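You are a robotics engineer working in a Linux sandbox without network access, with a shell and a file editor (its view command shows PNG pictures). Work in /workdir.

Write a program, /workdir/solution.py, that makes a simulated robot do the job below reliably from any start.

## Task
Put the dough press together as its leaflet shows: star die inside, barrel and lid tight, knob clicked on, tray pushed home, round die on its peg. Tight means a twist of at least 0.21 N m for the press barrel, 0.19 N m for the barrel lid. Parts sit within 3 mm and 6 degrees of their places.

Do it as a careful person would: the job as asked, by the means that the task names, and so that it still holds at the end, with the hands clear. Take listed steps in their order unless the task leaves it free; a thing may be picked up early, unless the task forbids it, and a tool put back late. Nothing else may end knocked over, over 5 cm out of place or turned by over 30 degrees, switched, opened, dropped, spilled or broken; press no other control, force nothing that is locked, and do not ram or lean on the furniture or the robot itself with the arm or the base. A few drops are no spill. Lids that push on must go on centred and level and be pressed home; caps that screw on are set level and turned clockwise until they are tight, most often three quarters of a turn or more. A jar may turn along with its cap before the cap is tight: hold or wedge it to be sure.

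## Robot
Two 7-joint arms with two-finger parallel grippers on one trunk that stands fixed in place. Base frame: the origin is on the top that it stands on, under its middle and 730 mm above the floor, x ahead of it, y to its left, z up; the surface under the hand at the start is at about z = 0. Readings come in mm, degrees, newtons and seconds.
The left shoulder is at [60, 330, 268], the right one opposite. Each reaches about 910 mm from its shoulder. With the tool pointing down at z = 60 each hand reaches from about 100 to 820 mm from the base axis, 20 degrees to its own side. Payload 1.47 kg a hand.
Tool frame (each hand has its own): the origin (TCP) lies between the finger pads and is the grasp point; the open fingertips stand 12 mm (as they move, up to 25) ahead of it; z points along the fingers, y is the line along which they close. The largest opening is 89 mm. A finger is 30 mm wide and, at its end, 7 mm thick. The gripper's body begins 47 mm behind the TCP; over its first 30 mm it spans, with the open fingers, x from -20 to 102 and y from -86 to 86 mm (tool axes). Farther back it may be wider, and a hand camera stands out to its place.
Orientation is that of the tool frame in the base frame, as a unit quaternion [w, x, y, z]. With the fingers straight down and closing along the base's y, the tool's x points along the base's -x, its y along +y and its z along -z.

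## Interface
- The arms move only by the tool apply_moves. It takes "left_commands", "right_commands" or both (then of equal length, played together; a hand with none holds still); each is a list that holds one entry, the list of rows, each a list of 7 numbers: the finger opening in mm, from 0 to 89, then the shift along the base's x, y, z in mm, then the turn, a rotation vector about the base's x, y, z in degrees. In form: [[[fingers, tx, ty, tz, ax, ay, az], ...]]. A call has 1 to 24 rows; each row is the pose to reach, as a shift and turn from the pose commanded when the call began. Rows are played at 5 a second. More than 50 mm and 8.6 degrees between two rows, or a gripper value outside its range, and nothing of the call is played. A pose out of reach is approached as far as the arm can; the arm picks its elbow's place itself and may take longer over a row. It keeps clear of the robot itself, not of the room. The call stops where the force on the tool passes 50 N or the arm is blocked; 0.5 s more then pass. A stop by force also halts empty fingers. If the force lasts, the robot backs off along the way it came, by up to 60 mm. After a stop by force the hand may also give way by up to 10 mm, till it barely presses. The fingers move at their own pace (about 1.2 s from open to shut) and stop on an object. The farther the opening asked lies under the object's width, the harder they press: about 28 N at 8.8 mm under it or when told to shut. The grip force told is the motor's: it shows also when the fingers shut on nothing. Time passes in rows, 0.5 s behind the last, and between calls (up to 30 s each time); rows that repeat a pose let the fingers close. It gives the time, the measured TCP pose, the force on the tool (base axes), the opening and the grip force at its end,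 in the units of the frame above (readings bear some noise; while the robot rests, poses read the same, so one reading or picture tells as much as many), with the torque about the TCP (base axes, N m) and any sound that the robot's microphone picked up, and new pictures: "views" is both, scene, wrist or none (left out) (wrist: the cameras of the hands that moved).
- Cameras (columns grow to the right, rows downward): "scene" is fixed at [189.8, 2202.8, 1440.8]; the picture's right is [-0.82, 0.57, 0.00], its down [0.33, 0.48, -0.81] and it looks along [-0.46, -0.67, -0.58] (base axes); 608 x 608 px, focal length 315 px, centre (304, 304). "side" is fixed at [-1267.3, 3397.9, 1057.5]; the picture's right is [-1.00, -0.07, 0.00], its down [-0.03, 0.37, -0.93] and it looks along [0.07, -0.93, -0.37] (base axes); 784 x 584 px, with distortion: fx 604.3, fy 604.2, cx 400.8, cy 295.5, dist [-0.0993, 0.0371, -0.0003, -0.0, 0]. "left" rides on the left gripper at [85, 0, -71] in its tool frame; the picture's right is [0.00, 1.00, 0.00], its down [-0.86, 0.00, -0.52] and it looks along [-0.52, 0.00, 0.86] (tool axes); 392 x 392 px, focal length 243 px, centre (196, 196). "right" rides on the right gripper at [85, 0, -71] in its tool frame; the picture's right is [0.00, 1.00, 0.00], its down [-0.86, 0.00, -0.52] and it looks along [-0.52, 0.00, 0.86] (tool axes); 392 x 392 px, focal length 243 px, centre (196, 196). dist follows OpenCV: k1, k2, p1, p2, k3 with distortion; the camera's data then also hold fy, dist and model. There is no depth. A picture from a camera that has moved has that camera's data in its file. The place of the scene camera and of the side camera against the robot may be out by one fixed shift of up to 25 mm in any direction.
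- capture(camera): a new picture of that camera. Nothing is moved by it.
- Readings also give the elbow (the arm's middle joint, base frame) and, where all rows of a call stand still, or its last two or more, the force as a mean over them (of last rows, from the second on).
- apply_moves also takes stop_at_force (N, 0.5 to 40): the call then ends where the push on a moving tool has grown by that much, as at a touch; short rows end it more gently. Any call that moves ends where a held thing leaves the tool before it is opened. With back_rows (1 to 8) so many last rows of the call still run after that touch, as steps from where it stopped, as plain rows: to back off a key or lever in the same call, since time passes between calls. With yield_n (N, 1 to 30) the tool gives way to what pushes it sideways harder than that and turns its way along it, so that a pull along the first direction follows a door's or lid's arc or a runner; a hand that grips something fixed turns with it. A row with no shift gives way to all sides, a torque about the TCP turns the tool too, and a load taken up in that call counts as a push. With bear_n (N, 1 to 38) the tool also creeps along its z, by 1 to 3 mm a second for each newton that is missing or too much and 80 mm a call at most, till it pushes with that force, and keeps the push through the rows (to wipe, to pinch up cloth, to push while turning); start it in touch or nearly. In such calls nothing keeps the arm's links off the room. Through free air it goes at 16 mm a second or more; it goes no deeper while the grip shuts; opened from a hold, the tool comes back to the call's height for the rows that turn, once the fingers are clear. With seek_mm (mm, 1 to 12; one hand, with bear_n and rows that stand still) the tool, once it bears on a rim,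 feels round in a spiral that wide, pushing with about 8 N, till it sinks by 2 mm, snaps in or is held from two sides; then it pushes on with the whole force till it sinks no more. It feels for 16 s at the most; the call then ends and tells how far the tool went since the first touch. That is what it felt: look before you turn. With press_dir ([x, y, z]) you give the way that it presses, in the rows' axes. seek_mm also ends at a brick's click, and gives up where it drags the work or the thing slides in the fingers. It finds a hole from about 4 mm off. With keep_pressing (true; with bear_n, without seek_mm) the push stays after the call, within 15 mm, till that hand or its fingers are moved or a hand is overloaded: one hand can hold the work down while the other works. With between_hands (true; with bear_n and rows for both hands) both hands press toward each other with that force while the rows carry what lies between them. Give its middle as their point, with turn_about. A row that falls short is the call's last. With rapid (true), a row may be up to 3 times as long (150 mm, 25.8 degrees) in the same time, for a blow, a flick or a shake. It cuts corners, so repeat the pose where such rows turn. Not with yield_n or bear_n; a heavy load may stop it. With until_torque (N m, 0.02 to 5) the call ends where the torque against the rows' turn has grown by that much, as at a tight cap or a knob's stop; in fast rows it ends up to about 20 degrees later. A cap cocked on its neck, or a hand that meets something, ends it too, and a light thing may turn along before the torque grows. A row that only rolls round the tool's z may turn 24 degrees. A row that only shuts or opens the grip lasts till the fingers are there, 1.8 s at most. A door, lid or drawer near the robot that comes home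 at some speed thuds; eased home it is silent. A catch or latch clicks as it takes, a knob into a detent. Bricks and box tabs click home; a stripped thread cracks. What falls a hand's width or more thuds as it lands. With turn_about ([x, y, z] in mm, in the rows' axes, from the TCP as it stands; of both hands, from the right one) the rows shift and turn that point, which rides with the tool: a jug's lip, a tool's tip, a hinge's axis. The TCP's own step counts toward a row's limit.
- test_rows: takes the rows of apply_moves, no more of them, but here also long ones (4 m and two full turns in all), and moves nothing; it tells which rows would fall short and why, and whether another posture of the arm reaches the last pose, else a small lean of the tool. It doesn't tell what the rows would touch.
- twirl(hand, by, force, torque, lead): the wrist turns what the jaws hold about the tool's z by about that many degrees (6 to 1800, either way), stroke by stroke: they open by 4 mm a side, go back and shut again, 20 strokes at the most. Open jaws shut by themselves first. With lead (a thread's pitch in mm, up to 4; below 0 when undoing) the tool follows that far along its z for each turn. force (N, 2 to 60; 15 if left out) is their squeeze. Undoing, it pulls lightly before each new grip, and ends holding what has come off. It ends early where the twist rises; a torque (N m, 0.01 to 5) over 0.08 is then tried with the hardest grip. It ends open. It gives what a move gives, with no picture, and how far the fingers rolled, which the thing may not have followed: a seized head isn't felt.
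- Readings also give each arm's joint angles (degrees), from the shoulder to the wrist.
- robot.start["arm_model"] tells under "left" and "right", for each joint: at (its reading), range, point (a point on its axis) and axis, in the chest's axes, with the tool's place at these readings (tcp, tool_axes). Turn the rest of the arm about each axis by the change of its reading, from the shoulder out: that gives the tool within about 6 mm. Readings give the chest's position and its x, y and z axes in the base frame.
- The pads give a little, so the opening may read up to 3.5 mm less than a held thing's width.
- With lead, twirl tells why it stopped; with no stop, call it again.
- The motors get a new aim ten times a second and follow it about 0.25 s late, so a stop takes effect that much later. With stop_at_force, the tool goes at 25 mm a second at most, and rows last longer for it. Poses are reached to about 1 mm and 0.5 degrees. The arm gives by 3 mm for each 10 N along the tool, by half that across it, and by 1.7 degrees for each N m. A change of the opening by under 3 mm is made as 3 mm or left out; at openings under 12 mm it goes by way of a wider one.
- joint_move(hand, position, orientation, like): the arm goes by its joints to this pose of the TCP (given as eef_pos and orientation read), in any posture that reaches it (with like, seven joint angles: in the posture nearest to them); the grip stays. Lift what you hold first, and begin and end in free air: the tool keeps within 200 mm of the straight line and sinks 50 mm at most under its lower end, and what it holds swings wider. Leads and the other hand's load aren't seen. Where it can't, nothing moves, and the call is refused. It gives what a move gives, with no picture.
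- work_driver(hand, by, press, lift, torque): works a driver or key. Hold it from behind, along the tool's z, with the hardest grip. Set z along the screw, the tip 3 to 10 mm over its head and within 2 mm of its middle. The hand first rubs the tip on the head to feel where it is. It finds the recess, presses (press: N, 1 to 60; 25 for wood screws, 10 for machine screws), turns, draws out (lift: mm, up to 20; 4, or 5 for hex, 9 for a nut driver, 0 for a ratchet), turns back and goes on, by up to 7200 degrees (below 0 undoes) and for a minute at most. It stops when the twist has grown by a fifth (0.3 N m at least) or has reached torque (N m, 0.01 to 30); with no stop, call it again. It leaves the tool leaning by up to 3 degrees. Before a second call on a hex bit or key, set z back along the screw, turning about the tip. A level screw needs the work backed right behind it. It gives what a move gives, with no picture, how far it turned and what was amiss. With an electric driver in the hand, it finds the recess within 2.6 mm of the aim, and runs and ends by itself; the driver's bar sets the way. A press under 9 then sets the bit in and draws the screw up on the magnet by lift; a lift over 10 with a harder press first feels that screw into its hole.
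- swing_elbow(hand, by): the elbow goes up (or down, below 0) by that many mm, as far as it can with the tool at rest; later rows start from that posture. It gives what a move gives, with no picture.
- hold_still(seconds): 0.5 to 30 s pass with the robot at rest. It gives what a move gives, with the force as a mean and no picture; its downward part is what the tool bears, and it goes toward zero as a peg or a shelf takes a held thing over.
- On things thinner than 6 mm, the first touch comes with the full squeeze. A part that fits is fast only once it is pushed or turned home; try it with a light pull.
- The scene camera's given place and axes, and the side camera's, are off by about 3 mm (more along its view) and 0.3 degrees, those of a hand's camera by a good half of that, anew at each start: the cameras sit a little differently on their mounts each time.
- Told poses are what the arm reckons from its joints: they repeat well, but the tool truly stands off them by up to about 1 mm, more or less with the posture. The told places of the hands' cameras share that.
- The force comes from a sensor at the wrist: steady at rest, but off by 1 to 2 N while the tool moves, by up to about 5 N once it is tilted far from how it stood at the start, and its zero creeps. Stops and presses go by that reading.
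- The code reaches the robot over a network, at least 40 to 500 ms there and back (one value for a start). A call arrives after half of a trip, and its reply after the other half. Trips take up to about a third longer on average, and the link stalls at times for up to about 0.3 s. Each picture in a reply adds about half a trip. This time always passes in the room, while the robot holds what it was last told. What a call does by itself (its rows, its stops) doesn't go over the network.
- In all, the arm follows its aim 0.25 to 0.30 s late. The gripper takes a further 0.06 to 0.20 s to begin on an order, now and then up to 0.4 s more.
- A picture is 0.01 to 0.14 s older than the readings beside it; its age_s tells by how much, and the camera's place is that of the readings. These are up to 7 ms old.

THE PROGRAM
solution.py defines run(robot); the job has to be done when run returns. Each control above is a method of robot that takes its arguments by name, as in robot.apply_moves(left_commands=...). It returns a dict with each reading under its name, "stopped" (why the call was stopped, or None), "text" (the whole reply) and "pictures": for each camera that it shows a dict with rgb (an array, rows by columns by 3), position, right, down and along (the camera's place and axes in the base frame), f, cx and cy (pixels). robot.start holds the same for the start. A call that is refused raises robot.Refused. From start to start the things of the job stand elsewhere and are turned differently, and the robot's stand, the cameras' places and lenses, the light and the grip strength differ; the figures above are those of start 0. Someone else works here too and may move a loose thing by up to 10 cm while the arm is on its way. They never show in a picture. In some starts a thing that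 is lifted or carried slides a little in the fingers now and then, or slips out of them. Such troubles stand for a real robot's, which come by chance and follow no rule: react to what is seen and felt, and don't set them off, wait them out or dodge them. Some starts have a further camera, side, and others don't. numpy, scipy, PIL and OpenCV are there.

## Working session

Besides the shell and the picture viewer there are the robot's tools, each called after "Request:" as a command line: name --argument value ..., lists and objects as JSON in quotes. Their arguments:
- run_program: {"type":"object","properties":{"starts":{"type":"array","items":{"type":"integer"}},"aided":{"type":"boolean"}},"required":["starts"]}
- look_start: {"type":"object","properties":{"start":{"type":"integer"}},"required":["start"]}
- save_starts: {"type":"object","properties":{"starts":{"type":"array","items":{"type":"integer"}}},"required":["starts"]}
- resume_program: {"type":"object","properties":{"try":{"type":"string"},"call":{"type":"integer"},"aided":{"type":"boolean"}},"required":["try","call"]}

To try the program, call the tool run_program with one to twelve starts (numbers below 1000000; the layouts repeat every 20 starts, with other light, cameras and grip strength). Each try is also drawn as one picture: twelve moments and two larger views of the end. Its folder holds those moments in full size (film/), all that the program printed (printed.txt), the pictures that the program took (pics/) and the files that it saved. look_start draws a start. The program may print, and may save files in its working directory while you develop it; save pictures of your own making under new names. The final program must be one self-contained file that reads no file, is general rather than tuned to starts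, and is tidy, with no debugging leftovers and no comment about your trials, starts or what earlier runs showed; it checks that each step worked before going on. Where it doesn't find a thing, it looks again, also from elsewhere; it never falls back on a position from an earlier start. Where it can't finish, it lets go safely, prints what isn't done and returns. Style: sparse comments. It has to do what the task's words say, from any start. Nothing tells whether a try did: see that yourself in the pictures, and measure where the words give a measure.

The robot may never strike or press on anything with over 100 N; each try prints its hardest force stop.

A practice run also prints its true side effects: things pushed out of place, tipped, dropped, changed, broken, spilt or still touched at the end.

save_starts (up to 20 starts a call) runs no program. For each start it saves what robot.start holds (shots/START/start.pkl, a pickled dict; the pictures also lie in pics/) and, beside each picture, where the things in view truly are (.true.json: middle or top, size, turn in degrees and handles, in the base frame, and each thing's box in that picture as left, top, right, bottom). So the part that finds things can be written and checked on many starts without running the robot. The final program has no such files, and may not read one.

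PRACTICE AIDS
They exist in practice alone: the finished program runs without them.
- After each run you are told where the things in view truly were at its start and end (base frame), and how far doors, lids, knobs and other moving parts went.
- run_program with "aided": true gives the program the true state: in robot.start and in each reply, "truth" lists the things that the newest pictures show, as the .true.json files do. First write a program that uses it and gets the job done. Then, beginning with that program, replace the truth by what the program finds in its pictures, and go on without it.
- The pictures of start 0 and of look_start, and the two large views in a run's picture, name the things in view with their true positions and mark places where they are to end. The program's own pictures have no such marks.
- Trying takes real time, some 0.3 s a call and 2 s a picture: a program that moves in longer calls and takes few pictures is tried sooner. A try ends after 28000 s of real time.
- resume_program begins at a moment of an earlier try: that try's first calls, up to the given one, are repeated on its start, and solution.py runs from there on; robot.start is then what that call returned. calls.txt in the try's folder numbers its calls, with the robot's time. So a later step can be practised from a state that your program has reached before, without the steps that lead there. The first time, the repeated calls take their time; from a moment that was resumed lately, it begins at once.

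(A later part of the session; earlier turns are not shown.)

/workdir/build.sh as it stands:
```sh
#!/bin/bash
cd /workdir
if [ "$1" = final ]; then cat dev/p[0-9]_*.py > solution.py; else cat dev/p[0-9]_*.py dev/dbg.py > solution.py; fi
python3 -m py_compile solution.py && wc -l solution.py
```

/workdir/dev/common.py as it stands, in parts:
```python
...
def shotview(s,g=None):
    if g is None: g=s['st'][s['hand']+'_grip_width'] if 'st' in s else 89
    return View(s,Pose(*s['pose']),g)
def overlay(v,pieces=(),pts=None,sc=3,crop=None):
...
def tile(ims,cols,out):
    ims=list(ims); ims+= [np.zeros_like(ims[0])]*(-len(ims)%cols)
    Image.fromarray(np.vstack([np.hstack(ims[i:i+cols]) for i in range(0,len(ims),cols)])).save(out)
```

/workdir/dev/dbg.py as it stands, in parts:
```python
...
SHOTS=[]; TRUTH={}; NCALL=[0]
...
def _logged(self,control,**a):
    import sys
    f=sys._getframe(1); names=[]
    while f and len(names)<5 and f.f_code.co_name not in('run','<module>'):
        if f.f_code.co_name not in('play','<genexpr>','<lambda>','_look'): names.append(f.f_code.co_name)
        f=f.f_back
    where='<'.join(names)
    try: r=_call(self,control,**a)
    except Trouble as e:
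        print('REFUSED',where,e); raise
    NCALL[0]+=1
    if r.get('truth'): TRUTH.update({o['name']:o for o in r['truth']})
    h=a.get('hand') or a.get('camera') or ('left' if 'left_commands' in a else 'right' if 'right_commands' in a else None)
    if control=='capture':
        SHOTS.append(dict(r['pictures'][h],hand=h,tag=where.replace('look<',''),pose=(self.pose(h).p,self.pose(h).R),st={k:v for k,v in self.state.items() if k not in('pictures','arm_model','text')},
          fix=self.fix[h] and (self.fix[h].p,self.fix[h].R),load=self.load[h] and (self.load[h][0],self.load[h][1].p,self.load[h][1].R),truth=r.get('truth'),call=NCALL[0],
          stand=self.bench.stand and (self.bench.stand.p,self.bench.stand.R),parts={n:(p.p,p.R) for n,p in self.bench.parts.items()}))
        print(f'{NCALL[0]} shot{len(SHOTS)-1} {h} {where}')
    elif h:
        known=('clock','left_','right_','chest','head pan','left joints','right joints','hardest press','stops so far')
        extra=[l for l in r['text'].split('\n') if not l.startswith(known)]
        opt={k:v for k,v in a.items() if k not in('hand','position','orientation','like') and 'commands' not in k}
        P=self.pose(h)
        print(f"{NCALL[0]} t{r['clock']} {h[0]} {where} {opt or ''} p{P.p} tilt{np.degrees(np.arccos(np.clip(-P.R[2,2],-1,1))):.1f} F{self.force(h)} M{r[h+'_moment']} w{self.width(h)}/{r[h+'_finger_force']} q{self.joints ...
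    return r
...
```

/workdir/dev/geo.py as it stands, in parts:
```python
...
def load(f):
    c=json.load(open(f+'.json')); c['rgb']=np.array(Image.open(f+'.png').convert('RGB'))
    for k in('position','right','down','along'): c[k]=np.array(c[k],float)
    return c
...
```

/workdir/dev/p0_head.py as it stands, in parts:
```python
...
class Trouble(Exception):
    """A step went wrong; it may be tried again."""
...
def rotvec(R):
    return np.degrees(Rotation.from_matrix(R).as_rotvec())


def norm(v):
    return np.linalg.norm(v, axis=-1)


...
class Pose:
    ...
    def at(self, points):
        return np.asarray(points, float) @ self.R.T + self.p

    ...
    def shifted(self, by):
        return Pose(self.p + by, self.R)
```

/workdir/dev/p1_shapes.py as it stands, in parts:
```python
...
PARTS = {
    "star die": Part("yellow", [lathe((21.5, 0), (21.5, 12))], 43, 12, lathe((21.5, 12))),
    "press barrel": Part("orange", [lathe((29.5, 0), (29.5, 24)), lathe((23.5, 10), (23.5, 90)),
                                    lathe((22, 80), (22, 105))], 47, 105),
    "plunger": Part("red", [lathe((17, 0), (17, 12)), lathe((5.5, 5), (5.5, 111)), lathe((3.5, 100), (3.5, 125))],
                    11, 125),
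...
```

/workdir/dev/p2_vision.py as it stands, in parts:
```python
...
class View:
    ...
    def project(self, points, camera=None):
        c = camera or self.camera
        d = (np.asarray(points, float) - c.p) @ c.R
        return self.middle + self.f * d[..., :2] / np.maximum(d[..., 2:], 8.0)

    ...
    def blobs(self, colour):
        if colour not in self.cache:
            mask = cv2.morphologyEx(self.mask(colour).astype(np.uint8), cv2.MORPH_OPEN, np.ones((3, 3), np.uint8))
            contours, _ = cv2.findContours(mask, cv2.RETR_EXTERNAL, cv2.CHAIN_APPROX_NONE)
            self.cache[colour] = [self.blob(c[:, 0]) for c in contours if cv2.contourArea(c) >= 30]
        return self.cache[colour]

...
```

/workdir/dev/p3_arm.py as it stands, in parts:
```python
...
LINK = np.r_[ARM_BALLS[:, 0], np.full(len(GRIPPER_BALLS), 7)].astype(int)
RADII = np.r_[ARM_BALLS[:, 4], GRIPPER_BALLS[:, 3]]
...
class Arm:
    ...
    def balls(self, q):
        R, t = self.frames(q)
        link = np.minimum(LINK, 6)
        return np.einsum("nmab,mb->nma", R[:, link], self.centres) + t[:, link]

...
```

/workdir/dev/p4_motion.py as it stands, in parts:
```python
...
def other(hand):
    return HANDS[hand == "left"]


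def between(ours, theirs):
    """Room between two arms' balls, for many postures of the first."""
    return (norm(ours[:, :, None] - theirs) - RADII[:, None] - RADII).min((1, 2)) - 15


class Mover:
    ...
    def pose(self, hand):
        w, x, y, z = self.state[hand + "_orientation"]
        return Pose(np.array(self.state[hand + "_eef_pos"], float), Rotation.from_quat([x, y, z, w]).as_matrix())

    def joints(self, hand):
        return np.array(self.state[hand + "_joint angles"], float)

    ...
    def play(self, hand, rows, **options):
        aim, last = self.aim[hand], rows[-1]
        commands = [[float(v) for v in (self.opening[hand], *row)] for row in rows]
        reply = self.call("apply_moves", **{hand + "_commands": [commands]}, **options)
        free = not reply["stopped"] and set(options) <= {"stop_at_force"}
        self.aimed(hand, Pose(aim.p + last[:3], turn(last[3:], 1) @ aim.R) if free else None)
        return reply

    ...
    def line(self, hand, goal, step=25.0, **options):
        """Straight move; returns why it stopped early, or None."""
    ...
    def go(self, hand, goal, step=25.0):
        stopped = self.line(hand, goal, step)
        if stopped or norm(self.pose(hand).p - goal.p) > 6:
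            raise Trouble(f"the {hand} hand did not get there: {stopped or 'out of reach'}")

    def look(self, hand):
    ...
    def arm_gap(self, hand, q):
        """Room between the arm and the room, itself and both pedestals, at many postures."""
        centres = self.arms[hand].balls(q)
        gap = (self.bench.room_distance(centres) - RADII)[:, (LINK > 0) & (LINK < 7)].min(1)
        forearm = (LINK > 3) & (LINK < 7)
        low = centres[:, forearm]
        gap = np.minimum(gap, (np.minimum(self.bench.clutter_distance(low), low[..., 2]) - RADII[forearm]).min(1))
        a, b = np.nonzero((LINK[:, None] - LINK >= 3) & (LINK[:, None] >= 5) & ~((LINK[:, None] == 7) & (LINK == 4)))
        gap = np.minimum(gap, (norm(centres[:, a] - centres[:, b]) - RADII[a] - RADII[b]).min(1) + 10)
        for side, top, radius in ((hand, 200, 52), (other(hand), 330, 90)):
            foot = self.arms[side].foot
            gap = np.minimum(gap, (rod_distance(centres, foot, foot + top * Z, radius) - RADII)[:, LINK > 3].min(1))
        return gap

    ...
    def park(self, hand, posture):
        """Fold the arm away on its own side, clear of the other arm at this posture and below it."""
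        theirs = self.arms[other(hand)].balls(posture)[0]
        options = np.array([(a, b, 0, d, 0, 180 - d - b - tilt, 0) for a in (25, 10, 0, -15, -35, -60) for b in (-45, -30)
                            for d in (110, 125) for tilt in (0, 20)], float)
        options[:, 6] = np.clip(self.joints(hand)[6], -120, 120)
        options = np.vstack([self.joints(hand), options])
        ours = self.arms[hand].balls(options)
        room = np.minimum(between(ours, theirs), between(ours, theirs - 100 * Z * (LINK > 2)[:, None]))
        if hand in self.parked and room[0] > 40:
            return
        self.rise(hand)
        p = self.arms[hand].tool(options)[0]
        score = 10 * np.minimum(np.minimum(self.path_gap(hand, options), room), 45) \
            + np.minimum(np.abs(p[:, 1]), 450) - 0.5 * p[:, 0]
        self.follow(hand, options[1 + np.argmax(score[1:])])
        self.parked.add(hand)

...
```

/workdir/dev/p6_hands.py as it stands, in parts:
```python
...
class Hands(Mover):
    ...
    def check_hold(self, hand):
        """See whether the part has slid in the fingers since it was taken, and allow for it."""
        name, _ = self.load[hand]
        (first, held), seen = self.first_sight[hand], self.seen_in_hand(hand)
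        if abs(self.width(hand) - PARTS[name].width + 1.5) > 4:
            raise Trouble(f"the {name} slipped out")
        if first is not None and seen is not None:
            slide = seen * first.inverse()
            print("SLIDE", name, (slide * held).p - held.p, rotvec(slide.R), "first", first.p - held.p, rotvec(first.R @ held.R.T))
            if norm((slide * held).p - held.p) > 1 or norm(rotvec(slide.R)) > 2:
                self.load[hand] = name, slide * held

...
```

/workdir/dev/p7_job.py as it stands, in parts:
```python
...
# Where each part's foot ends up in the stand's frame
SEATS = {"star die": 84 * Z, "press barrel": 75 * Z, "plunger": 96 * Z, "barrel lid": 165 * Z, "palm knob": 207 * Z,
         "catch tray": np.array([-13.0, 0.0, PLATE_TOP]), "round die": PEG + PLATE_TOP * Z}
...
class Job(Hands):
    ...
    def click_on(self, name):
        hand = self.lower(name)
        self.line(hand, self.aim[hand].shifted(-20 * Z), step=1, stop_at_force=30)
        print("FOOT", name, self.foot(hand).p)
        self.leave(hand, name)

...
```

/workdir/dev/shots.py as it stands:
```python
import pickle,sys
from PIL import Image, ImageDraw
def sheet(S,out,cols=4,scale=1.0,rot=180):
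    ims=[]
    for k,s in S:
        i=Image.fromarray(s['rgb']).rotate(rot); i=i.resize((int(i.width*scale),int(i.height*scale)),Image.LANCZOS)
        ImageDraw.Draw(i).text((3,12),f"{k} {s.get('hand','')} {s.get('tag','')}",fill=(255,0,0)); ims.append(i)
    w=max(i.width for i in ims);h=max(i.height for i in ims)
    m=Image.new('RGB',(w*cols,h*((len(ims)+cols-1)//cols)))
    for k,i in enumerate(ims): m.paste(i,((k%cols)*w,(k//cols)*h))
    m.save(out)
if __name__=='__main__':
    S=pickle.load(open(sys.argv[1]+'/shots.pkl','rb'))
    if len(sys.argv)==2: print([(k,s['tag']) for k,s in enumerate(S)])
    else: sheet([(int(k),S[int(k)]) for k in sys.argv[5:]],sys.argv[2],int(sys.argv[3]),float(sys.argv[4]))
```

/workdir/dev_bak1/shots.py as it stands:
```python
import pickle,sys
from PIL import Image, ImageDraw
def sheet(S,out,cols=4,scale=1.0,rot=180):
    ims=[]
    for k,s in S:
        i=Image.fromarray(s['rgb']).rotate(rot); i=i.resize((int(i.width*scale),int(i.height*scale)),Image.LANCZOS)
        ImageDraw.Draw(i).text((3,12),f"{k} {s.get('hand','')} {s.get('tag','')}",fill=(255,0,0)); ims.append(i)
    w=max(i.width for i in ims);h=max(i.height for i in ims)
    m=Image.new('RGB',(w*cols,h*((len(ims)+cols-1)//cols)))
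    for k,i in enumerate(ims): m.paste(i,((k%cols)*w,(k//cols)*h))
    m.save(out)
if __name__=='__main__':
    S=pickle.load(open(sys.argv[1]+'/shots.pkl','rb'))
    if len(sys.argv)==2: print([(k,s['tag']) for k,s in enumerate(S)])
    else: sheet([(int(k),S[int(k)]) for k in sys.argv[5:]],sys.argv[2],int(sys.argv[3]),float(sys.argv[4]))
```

```bash
cd /workdir && grep -E "SLIDE|FOOT|SEEN|^stand|park|twirl|torque|REFUSED" runs/006_start1/printed.txt | cut -c1-260; cat > /tmp/a.py <<'E'
exec(open('/workdir/dev/common.py').read())
S=pickle.load(open('runs/006_start1/shots.pkl','rb'))
st=pickle.load(open('shots/1/start.pkl','rb'))
class R: start=st
h=Hands(R); s=S[28]; h.state.update(s['st'])
a=h.arms['right'].balls([75,2,8,119,0,60,128]); b=h.arms['left'].balls(h.joints('left'))[0]
d=norm(a[0][:,None]-b)-RADII[:,None]-RADII; i,j=np.unravel_index(d.argmin(),d.shape); print(d.min(),i,j,a[0][i],b[j],h.joints('left'),h.state['left_elbow'])
print(h.arms['left'].low,h.arms['left'].high)
E
python3 /tmp/a.py
```

```text
4 t4.8 l follow<park<travel<look_at<survey  p[337.8 350.2 414.8] tilt1.0 F[0.1 0.2 0.1] M[-0.01, 0.0, 0.0] w88.7/0.1 q[16, -37, -12, 117, -6, 98, -135] like-err1
5 t6.5 l follow<park<travel<look_at<survey  p[253.6 458.6 451.3] tilt0.9 F[0.  0.  0.2] M[0.0, 0.01, 0.01] w88.7/0.0 q[-20, -41, -7, 114, -4, 107, -126] like-err3
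6 t8.1 l follow<park<travel<look_at<survey  p[151.4 489.3 480.6] tilt0.1 F[-0.1  0.2 -0.1] M[-0.02, -0.01, 0.0] w88.7/0.0 q[-55, -45, -2, 110, -1, 115, -117] like-err5
18 t30.9 r follow<park<travel<look_at<survey  p[ 400.1 -290.9  386.9] tilt9.2 F[0.1 0.  0.1] M[-0.01, 0.01, 0.0] w88.7/0.2 q[4, -23, -3, 113, 8, 93, -117] like-err0
19 t32.6 r follow<park<travel<look_at<survey  p[ 210.4 -434.6  481. ] tilt0.4 F[0.2 0.  0.1] M[-0.01, 0.05, 0.01] w88.7/0.1 q[-35, -45, 0, 110, 0, 115, -117] like-err0
stand [370.   30.4   0. ] 0.13132593247299357
36 t65.9 l follow<park<travel<pick<fetch  p[244.2 330.2 480.1] tilt0.2 F[ 0.3 -0.1  0.5] M[0.01, 0.05, 0.0] w88.7/0.0 q[0, -45, 0, 110, 0, 115, -120] like-err0
SLIDE star die [-0.9  0.1  2. ] [ 0.1 -1.4 -0. ] first [-3.   0.5  2.7] [-0.1  0.7  0. ]
SLIDE star die [ 0.3 -0.1  0.5] [ 0.2 -1.6 -0. ] first [-3.   0.5  2.7] [-0.1  0.7  0. ]
FOOT star die [-0.1  0.7 82.2] seat [ 0.  0. 84.]
SEEN star die (array([ 0.3,  0.4, -0.1]), 1.2802629334908537) {'name': 'star die', 'centre': [370.0, 30.0, 90.0], 'size': [43.0, 43.0, 12.0], 'yaw': 100.0, 'tilt': 0, 'foot_top_z': [84.0, 96.0]}
67 t114.5 r follow<park<travel<pick<stand_up  p[ 354.8 -104.4  363.8] tilt1.5 F[ 0.1 -0.4  0. ] M[0.07, 0.02, 0.01] w57.1/0.2 q[40, -21, -2, 116, 0, 84, -26] like-err1
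68 t116.0 r follow<park<travel<pick<stand_up  p[ 226.4 -252.3  480.8] tilt0.5 F[0.1 0.1 0. ] M[-0.02, 0.03, 0.0] w57.1/0.0 q[25, -45, 0, 110, 0, 115, -27] like-err0
SLIDE press barrel [0.4 0.2 0.8] [ 1.8  1.8 -0.3] first [ 1.4 -0.3 -0.1] [-0.5  2.6  0.2]
SLIDE press barrel [ 1.   0.1 -0.7] [-0.3 -1.8  0.1] first [-0.5  0.5  2. ] [0.  2.2 0. ]
SLIDE press barrel [ 0.2  0.4 -0.9] [-0.4 -2.4  0.1] first [-0.5  0.5  2. ] [0.  2.2 0. ]
FOOT press barrel [ 0.1 -0.2 82.3] seat [ 0.  0. 75.]
121 t263.9 l screw_on {'by': 1200, 'force': 15, 'torque': 0.35, 'lead': 3} p[369.7  29.9 162.6] tilt2.4 F[ 0.1 -0.4  0.5] M[0.06, 0.01, -0.01] w68.0/0.0 q[28, -2, 15, 130, 3, 53, -79] !! fingers rolled: 679.0 | strokes: 6 | stopped: the twist at the wrist rose
FOOT press barrel [-3.9 -1.5 78.2]
SEEN press barrel (array([ 2.4,  5.7, -3. ]), 3.136620884249663) {'name': 'press barrel', 'centre': [370.0, 30.0, 127.0], 'size': [60.0, 60.0, 105.0], 'yaw': 168.0, 'tilt': 0, 'foot_top_z': [75.0, 180.0]}
127 t273.4 l follow<park<travel<pick<fetch  p[439.  377.9 341.4] tilt0.4 F[ 0.1 -0.1  0.6] M[0.01, 0.01, 0.0] w81.9/0.1 q[-14, -18, 6, 117, 2, 82, -79] like-err2
128 t276.0 l follow<park<travel<pick<fetch  p[209.1 588.8 436.7] tilt0.1 F[ 0.3 -0.3  0.7] M[0.04, 0.04, 0.0] w81.9/0.1 q[-57, -30, -2, 110, -1, 100, -78] like-err3
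16.872530170629815 30 3 [ 84.79 168.68 298.67] [113.47 257.24 321.61] [-56.5 -30.1  -2.2 110.1  -1.1 100.  -78.3] [2.0, 247.0, 548.1]
[-175. -116. -175.   -3. -175.  -95. -175.] [175. 118. 175. 181. 175. 178. 175.]
```

View /workdir/runs/006_start1/film.png

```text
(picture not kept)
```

```bash
cd /workdir && cat >> dev/common.py <<'E'
def load_shots(run):
    S=pickle.load(open(glob.glob(f'/workdir/runs/{run}*')[0]+'/shots.pkl','rb'))
    return S
def sview(s,S=None):
    v=shotview(s)
    f=s['fix'] or (S and next((t['fix'] for t in S if t['fix'] and t['hand']==s['hand']),None))
    if f: v.camera=v.told*Pose(*f)
    return v
E
cat > /tmp/a.py <<'E'
exec(open('/workdir/dev/common.py').read())
S=load_shots('006'); ims=[]
for k,s in enumerate(S):
    if s['tag'].startswith('seen_in') or s['tag'].startswith('leave'):
        v=sview(s)
        if s['load']: name=s['load'][0]; P=v.tool*Pose(*s['load'][1:])
        else: name='press barrel' if k>14 else 'star die'; P=Pose(*s['parts'][name])
        pts=np.vstack([b.outline for b in v.blobs(PARTS[name].colour)])
        c=v.project(P.at([0,0,PARTS[name].height*0.6]))
        ims.append(overlay(v,[P.at(p) for p in PARTS[name].pieces],pts,sc=2.2 if name!='star die' else 4,crop=(c,520)))
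        print(k,s['tag'])
tile(ims,4,'v/a.png')
E
python3 /tmp/a.py
```

```text
10 seen_in_hand<pick<fetch<lower
11 seen_in_hand<check_hold<lower<drop_in
12 seen_in_hand<check_hold<lower<drop_in
14 leave<drop_in
17 seen_in_hand<pick<stand_up<fetch
18 seen_in_hand<check_hold<set_down<stand_up
21 seen_in_hand<pick<fetch<lower
22 seen_in_hand<check_hold<lower<screw_on
23 seen_in_hand<check_hold<lower<screw_on
25 leave<screw_on
28 seen_in_hand<pick<fetch<lower
```

View /workdir/v/a.png

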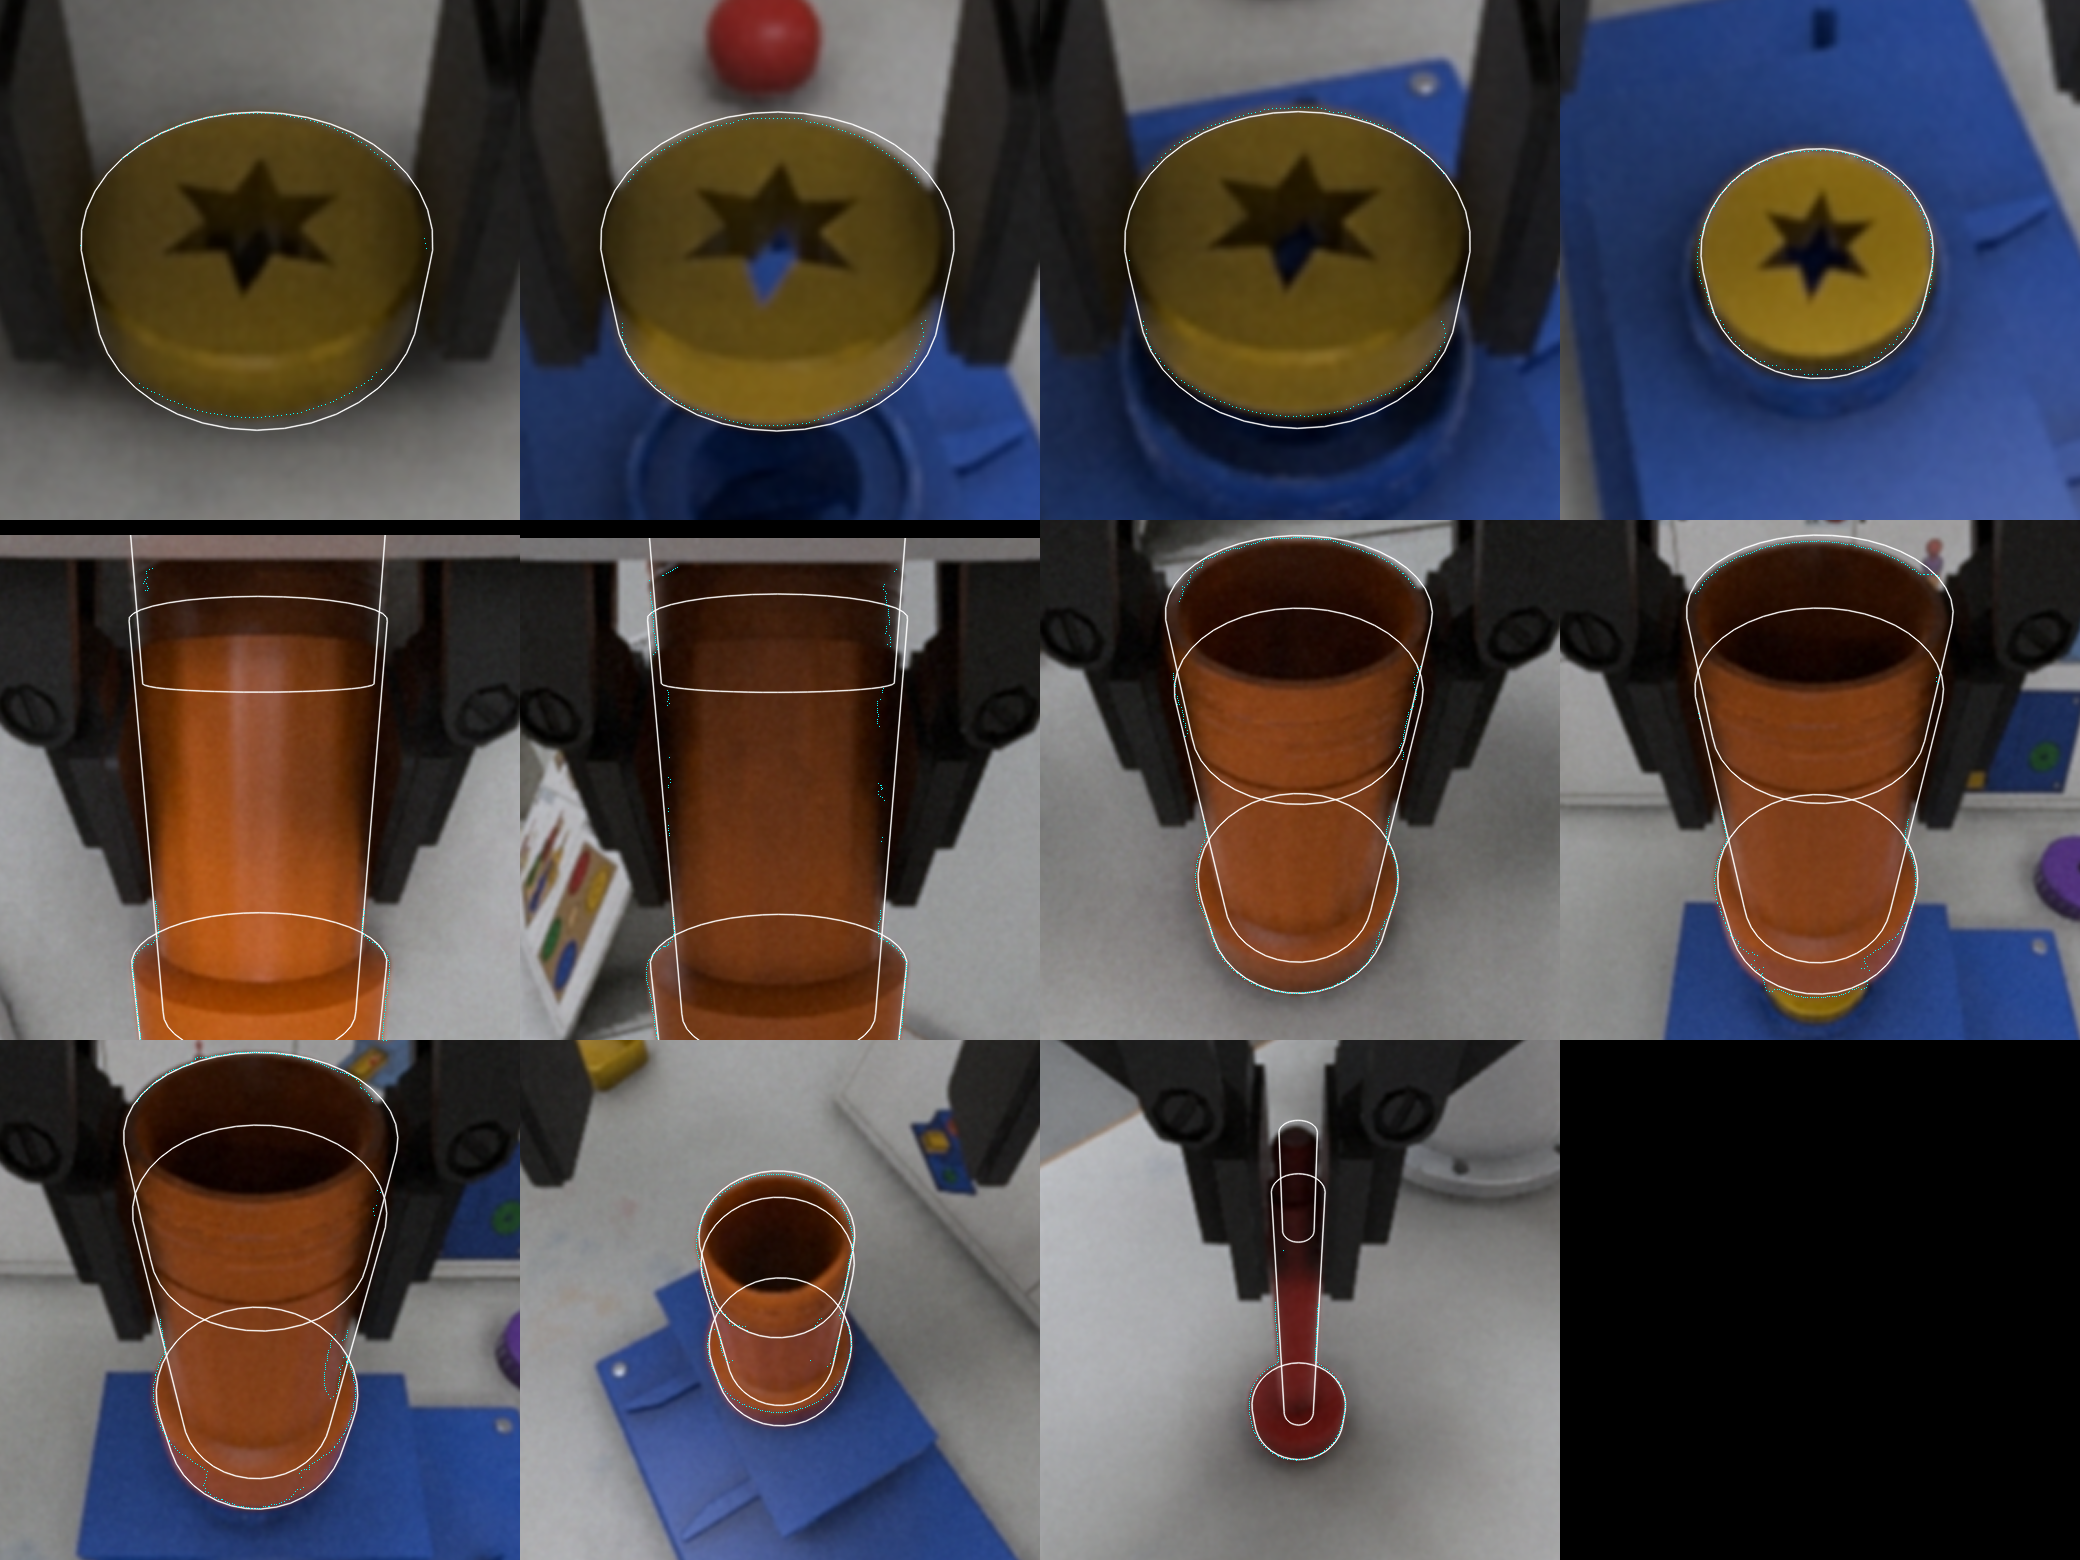

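```bash
cd /workdir && python3 - <<'E'
p='dev/p4_motion.py'; s=open(p).read()
s=s.replace('''for a in (25, 10, 0, -15, -35, -60) for b in (-45, -30)
                            for d in (110, 125) for tilt in (0, 20)], float)''','''for a in (40, 20, 0, -15, -35)
                            for b in (-45, -30) for d in (110, 125) for tilt in (0, 20)], float)''')
s=s.replace('''        room = np.minimum(between(ours, theirs), between(ours, theirs - 100 * Z * (LINK > 2)[:, None]))
''','''        room = np.min([between(ours, theirs + lift * Z * (LINK > 2)[:, None]) for lift in (-140, -70, 0, 60)], 0)
''')
s=s.replace("clear of the other arm at this posture and below it","clear of the other arm's work under this posture")
s=s.replace("(other(hand), 330, 90)","(other(hand), 330, 115)")
s=s.replace("- RADII[:, None] - RADII).min((1, 2)) - 15","- RADII[:, None] - RADII).min((1, 2)) - 20")
open(p,'w').write(s)
p='dev/p6_hands.py'; s=open(p).read()
s=s.replace("> 1 or norm(rotvec(slide.R)) > 2:","> 100:")
open(p,'w').write(s)
p='dev/dbg.py'; s=open(p).read()
s=s.replace('''        print(f'{NCALL[0]} shot{len(SHOTS)-1} {h} {where}')
''','''        note=''
        if self.load[h] and r.get('truth'):
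            n=self.load[h][0]; T=self.pose(h); P=T*self.load[h][1]
            for o in r['truth']:
                if o['name']==n: note=f" HELD {n} off(tool) {(np.array(o['centre'])-P.at([0,0,PARTS[n].height/2]))@T.R} tilt {o['tilt']} vs {tilt(P):.0f}"
        print(f'{NCALL[0]} shot{len(SHOTS)-1} {h} {where}'+note)
''')
s=s.replace("    elif h:\n","    elif control=='hold_still': pass\n    elif h:\n")
open(p,'w').write(s)
E
./build.sh
```

```text
1150 solution.py
```

Request:
run_program --starts '[1]' --aided true

```text
start 1: the program crashed; ended at 469 s after 212 calls; force stops 0; side effects: none; picture: runs/007_start1/film.png
truly, at the start (base frame, mm): star die middle [232.0, 148.0, 6.0], turned 115.0 degrees; plunger middle [121.0, 136.0, 63.0], turned -120.0 degrees; catch tray middle [380.0, 383.0, 13.0], turned -161.0 degrees; round die middle [207.0, -49.0, 6.0], turned -65.0 degrees; press barrel middle [194.0, -246.0, 27.0], turned 96.0 degrees; barrel lid middle [467.0, -141.0, 10.0], turned 87.0 degrees; palm knob middle [317.0, -187.0, 15.0], turned 164.0 degrees; dough press leaflet middle [624.0, 10.0, 133.0], turned -90.0 degrees
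truly, at the end (base frame, mm): star die middle [369.0, 30.0, 90.0], turned 86.0 degrees; plunger middle [370.0, 30.0, 159.0], turned -150.0 degrees; catch tray middle [380.0, 383.0, 13.0], turned -161.0 degrees; round die middle [207.0, -49.0, 6.0], turned -65.0 degrees; press barrel middle [370.0, 30.0, 127.0], turned 106.0 degrees; barrel lid middle [370.0, 30.0, 176.0], turned 132.0 degrees; palm knob middle [370.0, 30.0, 224.0], turned -150.0 degrees; dough press leaflet middle [624.0, 10.0, 133.0], turned -90.0 degrees
ld<lower<click_on HELD palm knob off(tool) [-0.2 -0.7  0.3] tilt 0 vs 0
SLIDE palm knob [ 3.6 -1.3 -2.2] [ 0.1 11.9  0. ] first [-3.5  0.6  1.6] [ -0.2 -10.8  -0. ]
203 t452.5 l line<go<lower<click_on  p[370.   30.5 259.3] tilt0.1 F[ 0.2 -0.4  0.7] M[0.06, 0.02, 0.0] w40.8/28.0 q[43, -8, 0, 121, 0, 67, -1]
205 shot44 left look<seen_in_hand<check_hold<lower<click_on HELD palm knob off(tool) [-0.3 -0.4 -0.1] tilt 0 vs 0
SLIDE palm knob [ 2.5 -1.2 -1.6] [0.2 7.6 0. ] first [-3.5  0.6  1.6] [ -0.2 -10.8  -0. ]
206 t455.5 l line<go<lower<click_on  p[369.9  30.5 255.5] tilt0.2 F[ 0.4 -0.3  0.8] M[0.04, 0.05, 0.0] w40.8/28.0 q[43, -8, 1, 122, 0, 67, -1]
207 t458.6 l line<lower<click_on {'stop_at_force': 5} p[370.4  29.8 238.7] tilt0.2 F[-0.1 -0.4  1.7] M[0.05, 0.0, 0.0] w40.8/27.9 q[43, -8, 1, 123, 0, 64, -1] !! stopped in row 12 (left hand): the force on the tool changed by as much as was asked; the commanded pose now lies on the row's line, as far along as the tool got
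FOOT palm knob [  0.4  -0.7 210.2] seat [  0.   0. 207.]
209 shot45 left look<lower<click_on HELD palm knob off(tool) [ 0.3 -0.8  0.5] tilt 0 vs 0
210 t465.3 l line<click_on {'stop_at_force': 30} p[371.5  28.  231.1] tilt0.9 F[-2.8  2.1 20.4] M[0.1, 0.08, -0.01] w40.8/27.7 q[43, -7, 1, 125, 0, 62, -1] !! heard: snap
FOOT palm knob [  1.8  -2.8 202.6]
211 t467.4 l grip<let_go<leave<click_on  p[371.3  28.3 231.2] tilt0.8 F[ 0.2 -0.5  0.8] M[0.06, 0.02, 0.0] w54.4/0.1 q[43, -7, 1, 125, 0, 62, -1]
212 t468.9 l line<go<leave<click_on  p[370.1  30.9 288.6] tilt0.1 F[ 0.1 -0.3  0.7] M[0.04, 0.0, 0.0] w54.4/0.0 q[43, -9, 1, 117, 0, 72, -1]
cpu 19 calls 212
Traceback (most recent call last):
  File "solution.py", line 1148, in run
    try: _run(robot)
         ~~~~^^^^^^^
  File "solution.py", line 1102, in run
    job.click_on("palm knob")
    ~~~~~~~~~~~~^^^^^^^^^^^^^
  File "solution.py", line 1053, in click_on
    self.leave(hand, name)
    ~~~~~~~~~~^^^^^^^^^^^^
  File "solution.py", line 1034, in leave
    self.go(hand, self.aim[hand].shifted(70 * Z))
    ~~~~~~~^^^^^^^^^^^^^^^^^^^^^^^^^^^^^^^^^^^^^^
  File "solution.py", line 462, in go
    raise Trouble(f"the {hand} hand did not get there: {stopped or 'out of reach'}")
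<run_path>.Trouble: the left hand did not get there: out of reach
```

```bash
cd /workdir && grep -E "FOOT|SEEN|^stand|torque|REFUSED|HELD|!!" runs/007_start1/printed.txt | sed -E 's/seen_in_hand<//; s/: the force on the tool changed.*//; s/ q\[[^]]*\]//' | cut -c1-230; python3 dev/shots.py runs/007_start1; python3 dev/shots.py runs/007_start1 v/a.png 4 1.0 28 29 30 31 32 35 36 38 39 42 43 45
```

```text
stand [369.9  30.5   0. ] 0.13317078960368167
48 shot10 right look<pick<fetch<lower HELD star die off(tool) [-1.3  0.1 -0. ] tilt 0 vs 0
53 shot11 right look<check_hold<lower<drop_in HELD star die off(tool) [-1.4 -0.6  0.1] tilt 0 vs 0
56 shot12 right look<check_hold<lower<drop_in HELD star die off(tool) [-1.8  0.  -0.2] tilt 0 vs 0
58 t99.0 r line<lower<drop_in {'stop_at_force': 5} p[370.5  30.9 112.3] tilt0.1 F[-0.3 -0.2  0.9] M[0.05, -0.02, 0.01] w42.8/27.6 !! stopped in row 8 (right hand)
FOOT star die [ 0.5  0.4 83.9] seat [ 0.  0. 84.]
60 shot13 right look<lower<drop_in HELD star die off(tool) [-1.7 -0.5 -0.1] tilt 0 vs 0
SEEN star die (array([ 0.3,  0.4, -0.2]), 2.4012733187000337) {'name': 'star die', 'centre': [369.0, 30.0, 90.0], 'size': [43.0, 43.0, 12.0], 'yaw': 86.0, 'tilt': 0, 'foot_top_z': [84.0, 96.0]}
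76 shot17 right look<pick<stand_up<fetch HELD press barrel off(tool) [ 0.3 -0.5  0. ] tilt 95 vs 95
82 shot18 right look<check_hold<set_down<stand_up HELD press barrel off(tool) [ 0.2 -0.3 -0.8] tilt 1 vs 0
84 t144.7 r line<set_down<stand_up<fetch<lower {'stop_at_force': 4} p[ 480.7 -351.9   60. ] tilt59.9 F[ 1.1  1.7 -0.2] M[-0.26, 0.09, -0.15] w46.9/28.6 !! stopped in row 13 (right hand)
100 shot21 right look<pick<fetch<lower HELD press barrel off(tool) [ 0.4 -0.3 -0.5] tilt 0 vs 0
106 shot22 right look<check_hold<lower<screw_on HELD press barrel off(tool) [-0.2 -0.   0.2] tilt 0 vs 0
109 shot23 right look<check_hold<lower<screw_on HELD press barrel off(tool) [ 0.5 -0.2 -0.2] tilt 0 vs 0
111 t185.9 r line<lower<screw_on {'stop_at_force': 5} p[370.5  31.1 165.9] tilt0.3 F[-0.2 -0.6  0.3] M[0.02, 0.01, 0.02] w45.6/27.7 !! stopped in row 14 (right hand)
FOOT press barrel [ 0.1 -0.  80.4] seat [ 0.  0. 75.]
113 shot24 right look<lower<screw_on HELD press barrel off(tool) [ 0.4  0.2 -0.1] tilt 0 vs 0
114 t248.2 r screw_on {'by': 1200, 'force': 15, 'torque': 0.35, 'lead': 3} p[369.7  30.5 160.2] tilt0.0 F[-0.1 -0.2 -0.1] M[0.02, 0.0, 0.02] w68.0/0.0 !! fingers rolled: 679.0 | strokes: 6 | stopped: the twist at the wrist rose to
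FOOT press barrel [ 0.3 -0.3 74.7]
SEEN press barrel (array([-4.5,  3. , -2.4]), 2.9597804790541997) {'name': 'press barrel', 'centre': [370.0, 30.0, 127.0], 'size': [60.0, 60.0, 105.0], 'yaw': 106.0, 'tilt': 0, 'foot_top_z': [75.0, 180.0]}
132 shot28 right look<pick<fetch<lower HELD plunger off(tool) [ 1.3  0.7 -0.5] tilt 0 vs 0
138 shot29 right look<check_hold<lower<drop_in HELD plunger off(tool) [ 1.3 -0.1 -0.4] tilt 0 vs 0
141 shot30 right look<check_hold<lower<drop_in HELD plunger off(tool) [ 1.4  0.1 -0.1] tilt 0 vs 0
145 t300.8 r line<lower<drop_in {'stop_at_force': 5} p[370.2  31.4 213. ] tilt0.4 F[ 0.  -0.3  0.4] M[0.0, 0.05, 0.02] w12.2/28.3 !! stopped in row 3 (right hand)
FOOT plunger [ 0.6  0.6 95.9] seat [ 0.  0. 96.]
147 shot31 right look<lower<drop_in HELD plunger off(tool) [ 1.9  0.9 -0.6] tilt 0 vs 0
SEEN plunger (array([-2.2, -6.8, 18.9]), 4.173371491560799) {'name': 'plunger', 'centre': [370.0, 29.0, 159.0], 'size': [35.0, 35.0, 125.0], 'yaw': -150.0, 'tilt': 0, 'foot_top_z': [96.0, 221.0]}
166 shot35 left look<pick<fetch<lower HELD barrel lid off(tool) [-1.3  1.3 -0. ] tilt 0 vs 0
171 shot36 left look<check_hold<lower<screw_on HELD barrel lid off(tool) [-0.7  0.1  0. ] tilt 0 vs 0
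174 shot37 left look<check_hold<lower<screw_on HELD barrel lid off(tool) [-0.9 -0.2 -0.6] tilt 0 vs 0
177 t350.9 l line<lower<screw_on {'stop_at_force': 5} p[368.9  29.7 196.3] tilt0.2 F[-2.2 -0.5  1.5] M[0.05, 0.1, 0.0] w54.7/27.4 !! stopped in row 6 (left hand)
FOOT barrel lid [ -1.   -0.7 171.5] seat [  0.   0. 165.]
179 shot38 left look<lower<screw_on HELD barrel lid off(tool) [-1.  -0.2 -0.5] tilt 0 vs 0
180 t419.1 l screw_on {'by': 1200, 'force': 15, 'torque': 0.35, 'lead': 3} p[368.7  30.3 191.4] tilt0.8 F[ 0.1 -0.5  0.7] M[0.06, 0.01, 0.0] w69.4/0.1 !! fingers rolled: 718.0 | strokes: 7 | stopped: the twist at the wrist rose to
FOOT barrel lid [ -1.   -0.4 166.6]
SEEN barrel lid None {'name': 'barrel lid', 'centre': [370.0, 30.0, 176.0], 'size': [56.0, 56.0, 20.0], 'yaw': 132.0, 'tilt': 0, 'foot_top_z': [166.0, 186.0]}
197 shot42 left look<pick<fetch<lower HELD palm knob off(tool) [-0.2 -1.1 -0. ] tilt 0 vs 0
202 shot43 left look<check_hold<lower<click_on HELD palm knob off(tool) [-0.2 -0.7  0.3] tilt 0 vs 0
205 shot44 left look<check_hold<lower<click_on HELD palm knob off(tool) [-0.3 -0.4 -0.1] tilt 0 vs 0
207 t458.6 l line<lower<click_on {'stop_at_force': 5} p[370.4  29.8 238.7] tilt0.2 F[-0.1 -0.4  1.7] M[0.05, 0.0, 0.0] w40.8/27.9 !! stopped in row 12 (left hand)
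FOOT palm knob [  0.4  -0.7 210.2] seat [  0.   0. 207.]
209 shot45 left look<lower<click_on HELD palm knob off(tool) [ 0.3 -0.8  0.5] tilt 0 vs 0
210 t465.3 l line<click_on {'stop_at_force': 30} p[371.5  28.  231.1] tilt0.9 F[-2.8  2.1 20.4] M[0.1, 0.08, -0.01] w40.8/27.7 !! heard: snap
FOOT palm knob [  1.8  -2.8 202.6]
[(0, 'find_stand<survey'), (1, 'look_at<survey'), (2, 'look_at<survey'), (3, 'look_at<survey'), (4, 'look_at<survey'), (5, 'look_at<survey'), (6, 'look_at<survey'), (7, 'look_at<search<survey'), (8, 'still_there<pick<fetch<lower'), (9, 'still_there<pick<fetch<lower'), (10, 'seen_in_hand<pick<fetch<lower'), (11, 'seen_in_hand<check_hold<lower<drop_in'), (12, 'seen_in_hand<check_hold<lower<drop_in'), (13, 'lower<drop_in'), (14, 'leave<drop_in'), (15, 'still_there<pick<stand_up<fetch'), (16, 'still_there<pick<stand_up<fetch'), (17, 'seen_in_hand<pick<stand_up<fetch'), (18, 'seen_in_hand<check_hold<set_down<stand_up'), (19, 'still_there<pick<fetch<lower'), (20, 'still_there<pick<fetch<lower'), (21, 'seen_in_hand<pick<fetch<lower'), (22, 'seen_in_hand<check_hold<lower<screw_on'), (23, 'seen_in_hand<check_hold<lower<screw_on'), (24, 'lower<screw_on'), (25, 'leave<screw_on'), (26, 'still_there<pick<fetch<lower'), (27, 'still_there<pick<fetch<lower'), (28, 'seen_in_hand<pick<fetch<lower'), (29, 'seen_in_hand<check_hold<lower<drop_in'), (30, 'seen_in_hand<check_hold<lower<drop_in'), (31, 'lower<drop_in'), (32, 'leave<drop_in'), (33, 'still_there<pick<fetch<lower'), (34, 'still_there<pick<fetch<lower'), (35, 'seen_in_hand<pick<fetch<lower'), (36, 'seen_in_hand<check_hold<lower<screw_on'), (37, 'seen_in_hand<check_hold<lower<screw_on'), (38, 'lower<screw_on'), (39, 'leave<screw_on'), (40, 'still_there<pick<fetch<lower'), (41, 'still_there<pick<fetch<lower'), (42,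 'seen_in_hand<pick<fetch<lower'), (43, 'seen_in_hand<check_hold<lower<click_on'), (44, 'seen_in_hand<check_hold<lower<click_on'), (45, 'lower<click_on')]
```

View /workdir/v/a.png

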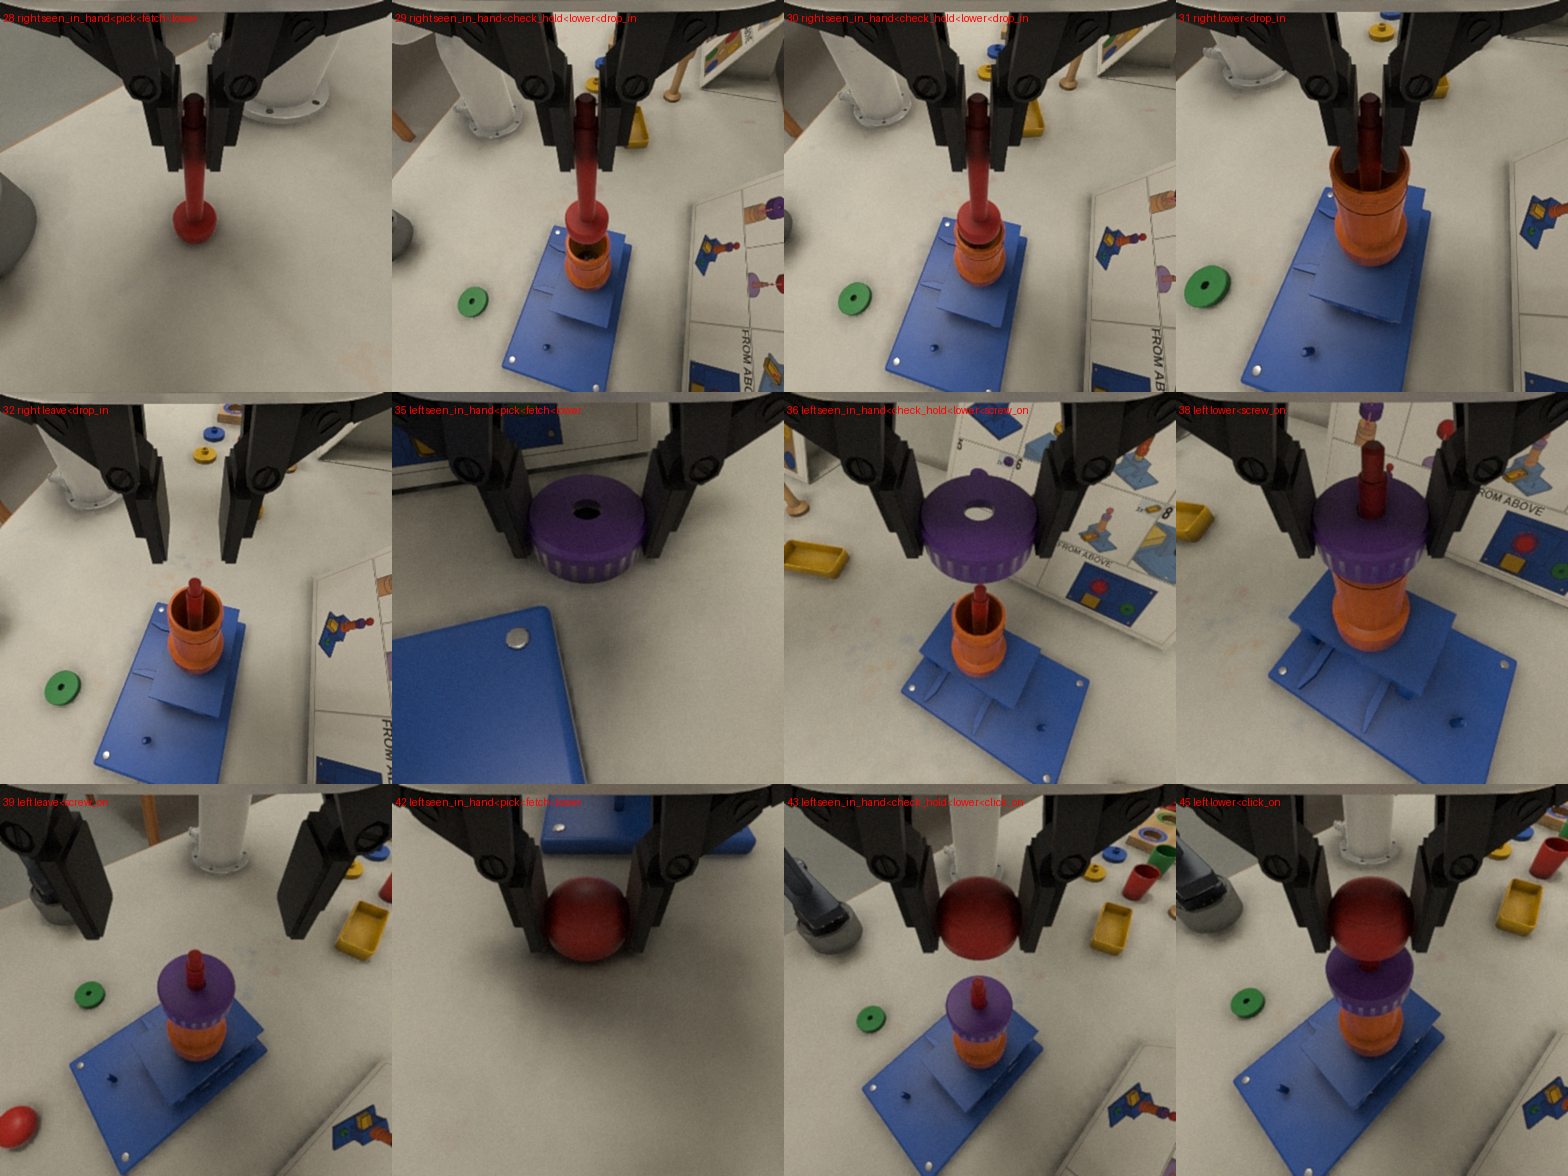

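```bash
cd /workdir && python3 - <<'E'
p='dev/p4_motion.py'; s=open(p).read()
s=s.replace('''        stopped = self.line(hand, goal, step)
        if stopped or norm(self.pose(hand).p - goal.p) > 6:
            raise Trouble(f"the {hand} hand did not get there: {stopped or 'out of reach'}")
''','''        for _ in range(2):
            stopped = self.line(hand, goal, step)
            if stopped:
                raise Trouble(f"the {hand} hand was stopped: {stopped}")
            if norm(self.pose(hand).p - goal.p) < 3:
                return
        raise Trouble(f"the {hand} hand did not get there")
''')
open(p,'w').write(s)
p='dev/p7_job.py'; s=open(p).read()
s=s.replace("self.line(hand, self.aim[hand].shifted(-20 * Z), step=1, stop_at_force=30)","self.play(hand, [np.zeros(6)] * 10, bear_n=28)")
s=s.replace('"barrel lid": 165 * Z, "palm knob": 207 * Z','"barrel lid": 166 * Z, "palm knob": 209 * Z')
open(p,'w').write(s)
E
./build.sh
cat > lg.sh <<'E'
#!/bin/bash
# lg.sh RUNPREFIX PATTERN
cd /workdir
for d in runs/$1*; do echo "== $d"; grep -E "$2" $d/printed.txt | sed -E 's/seen_in_hand<//; s/: the force on the tool changed.*//; s/ q\[[^]]*\]//; s/look<//; s/ M\[[^]]*\]//; s/np.float64//g' | cut -c1-${3:-220}; done
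E
chmod +x lg.sh
```

```text
1154 solution.py
```

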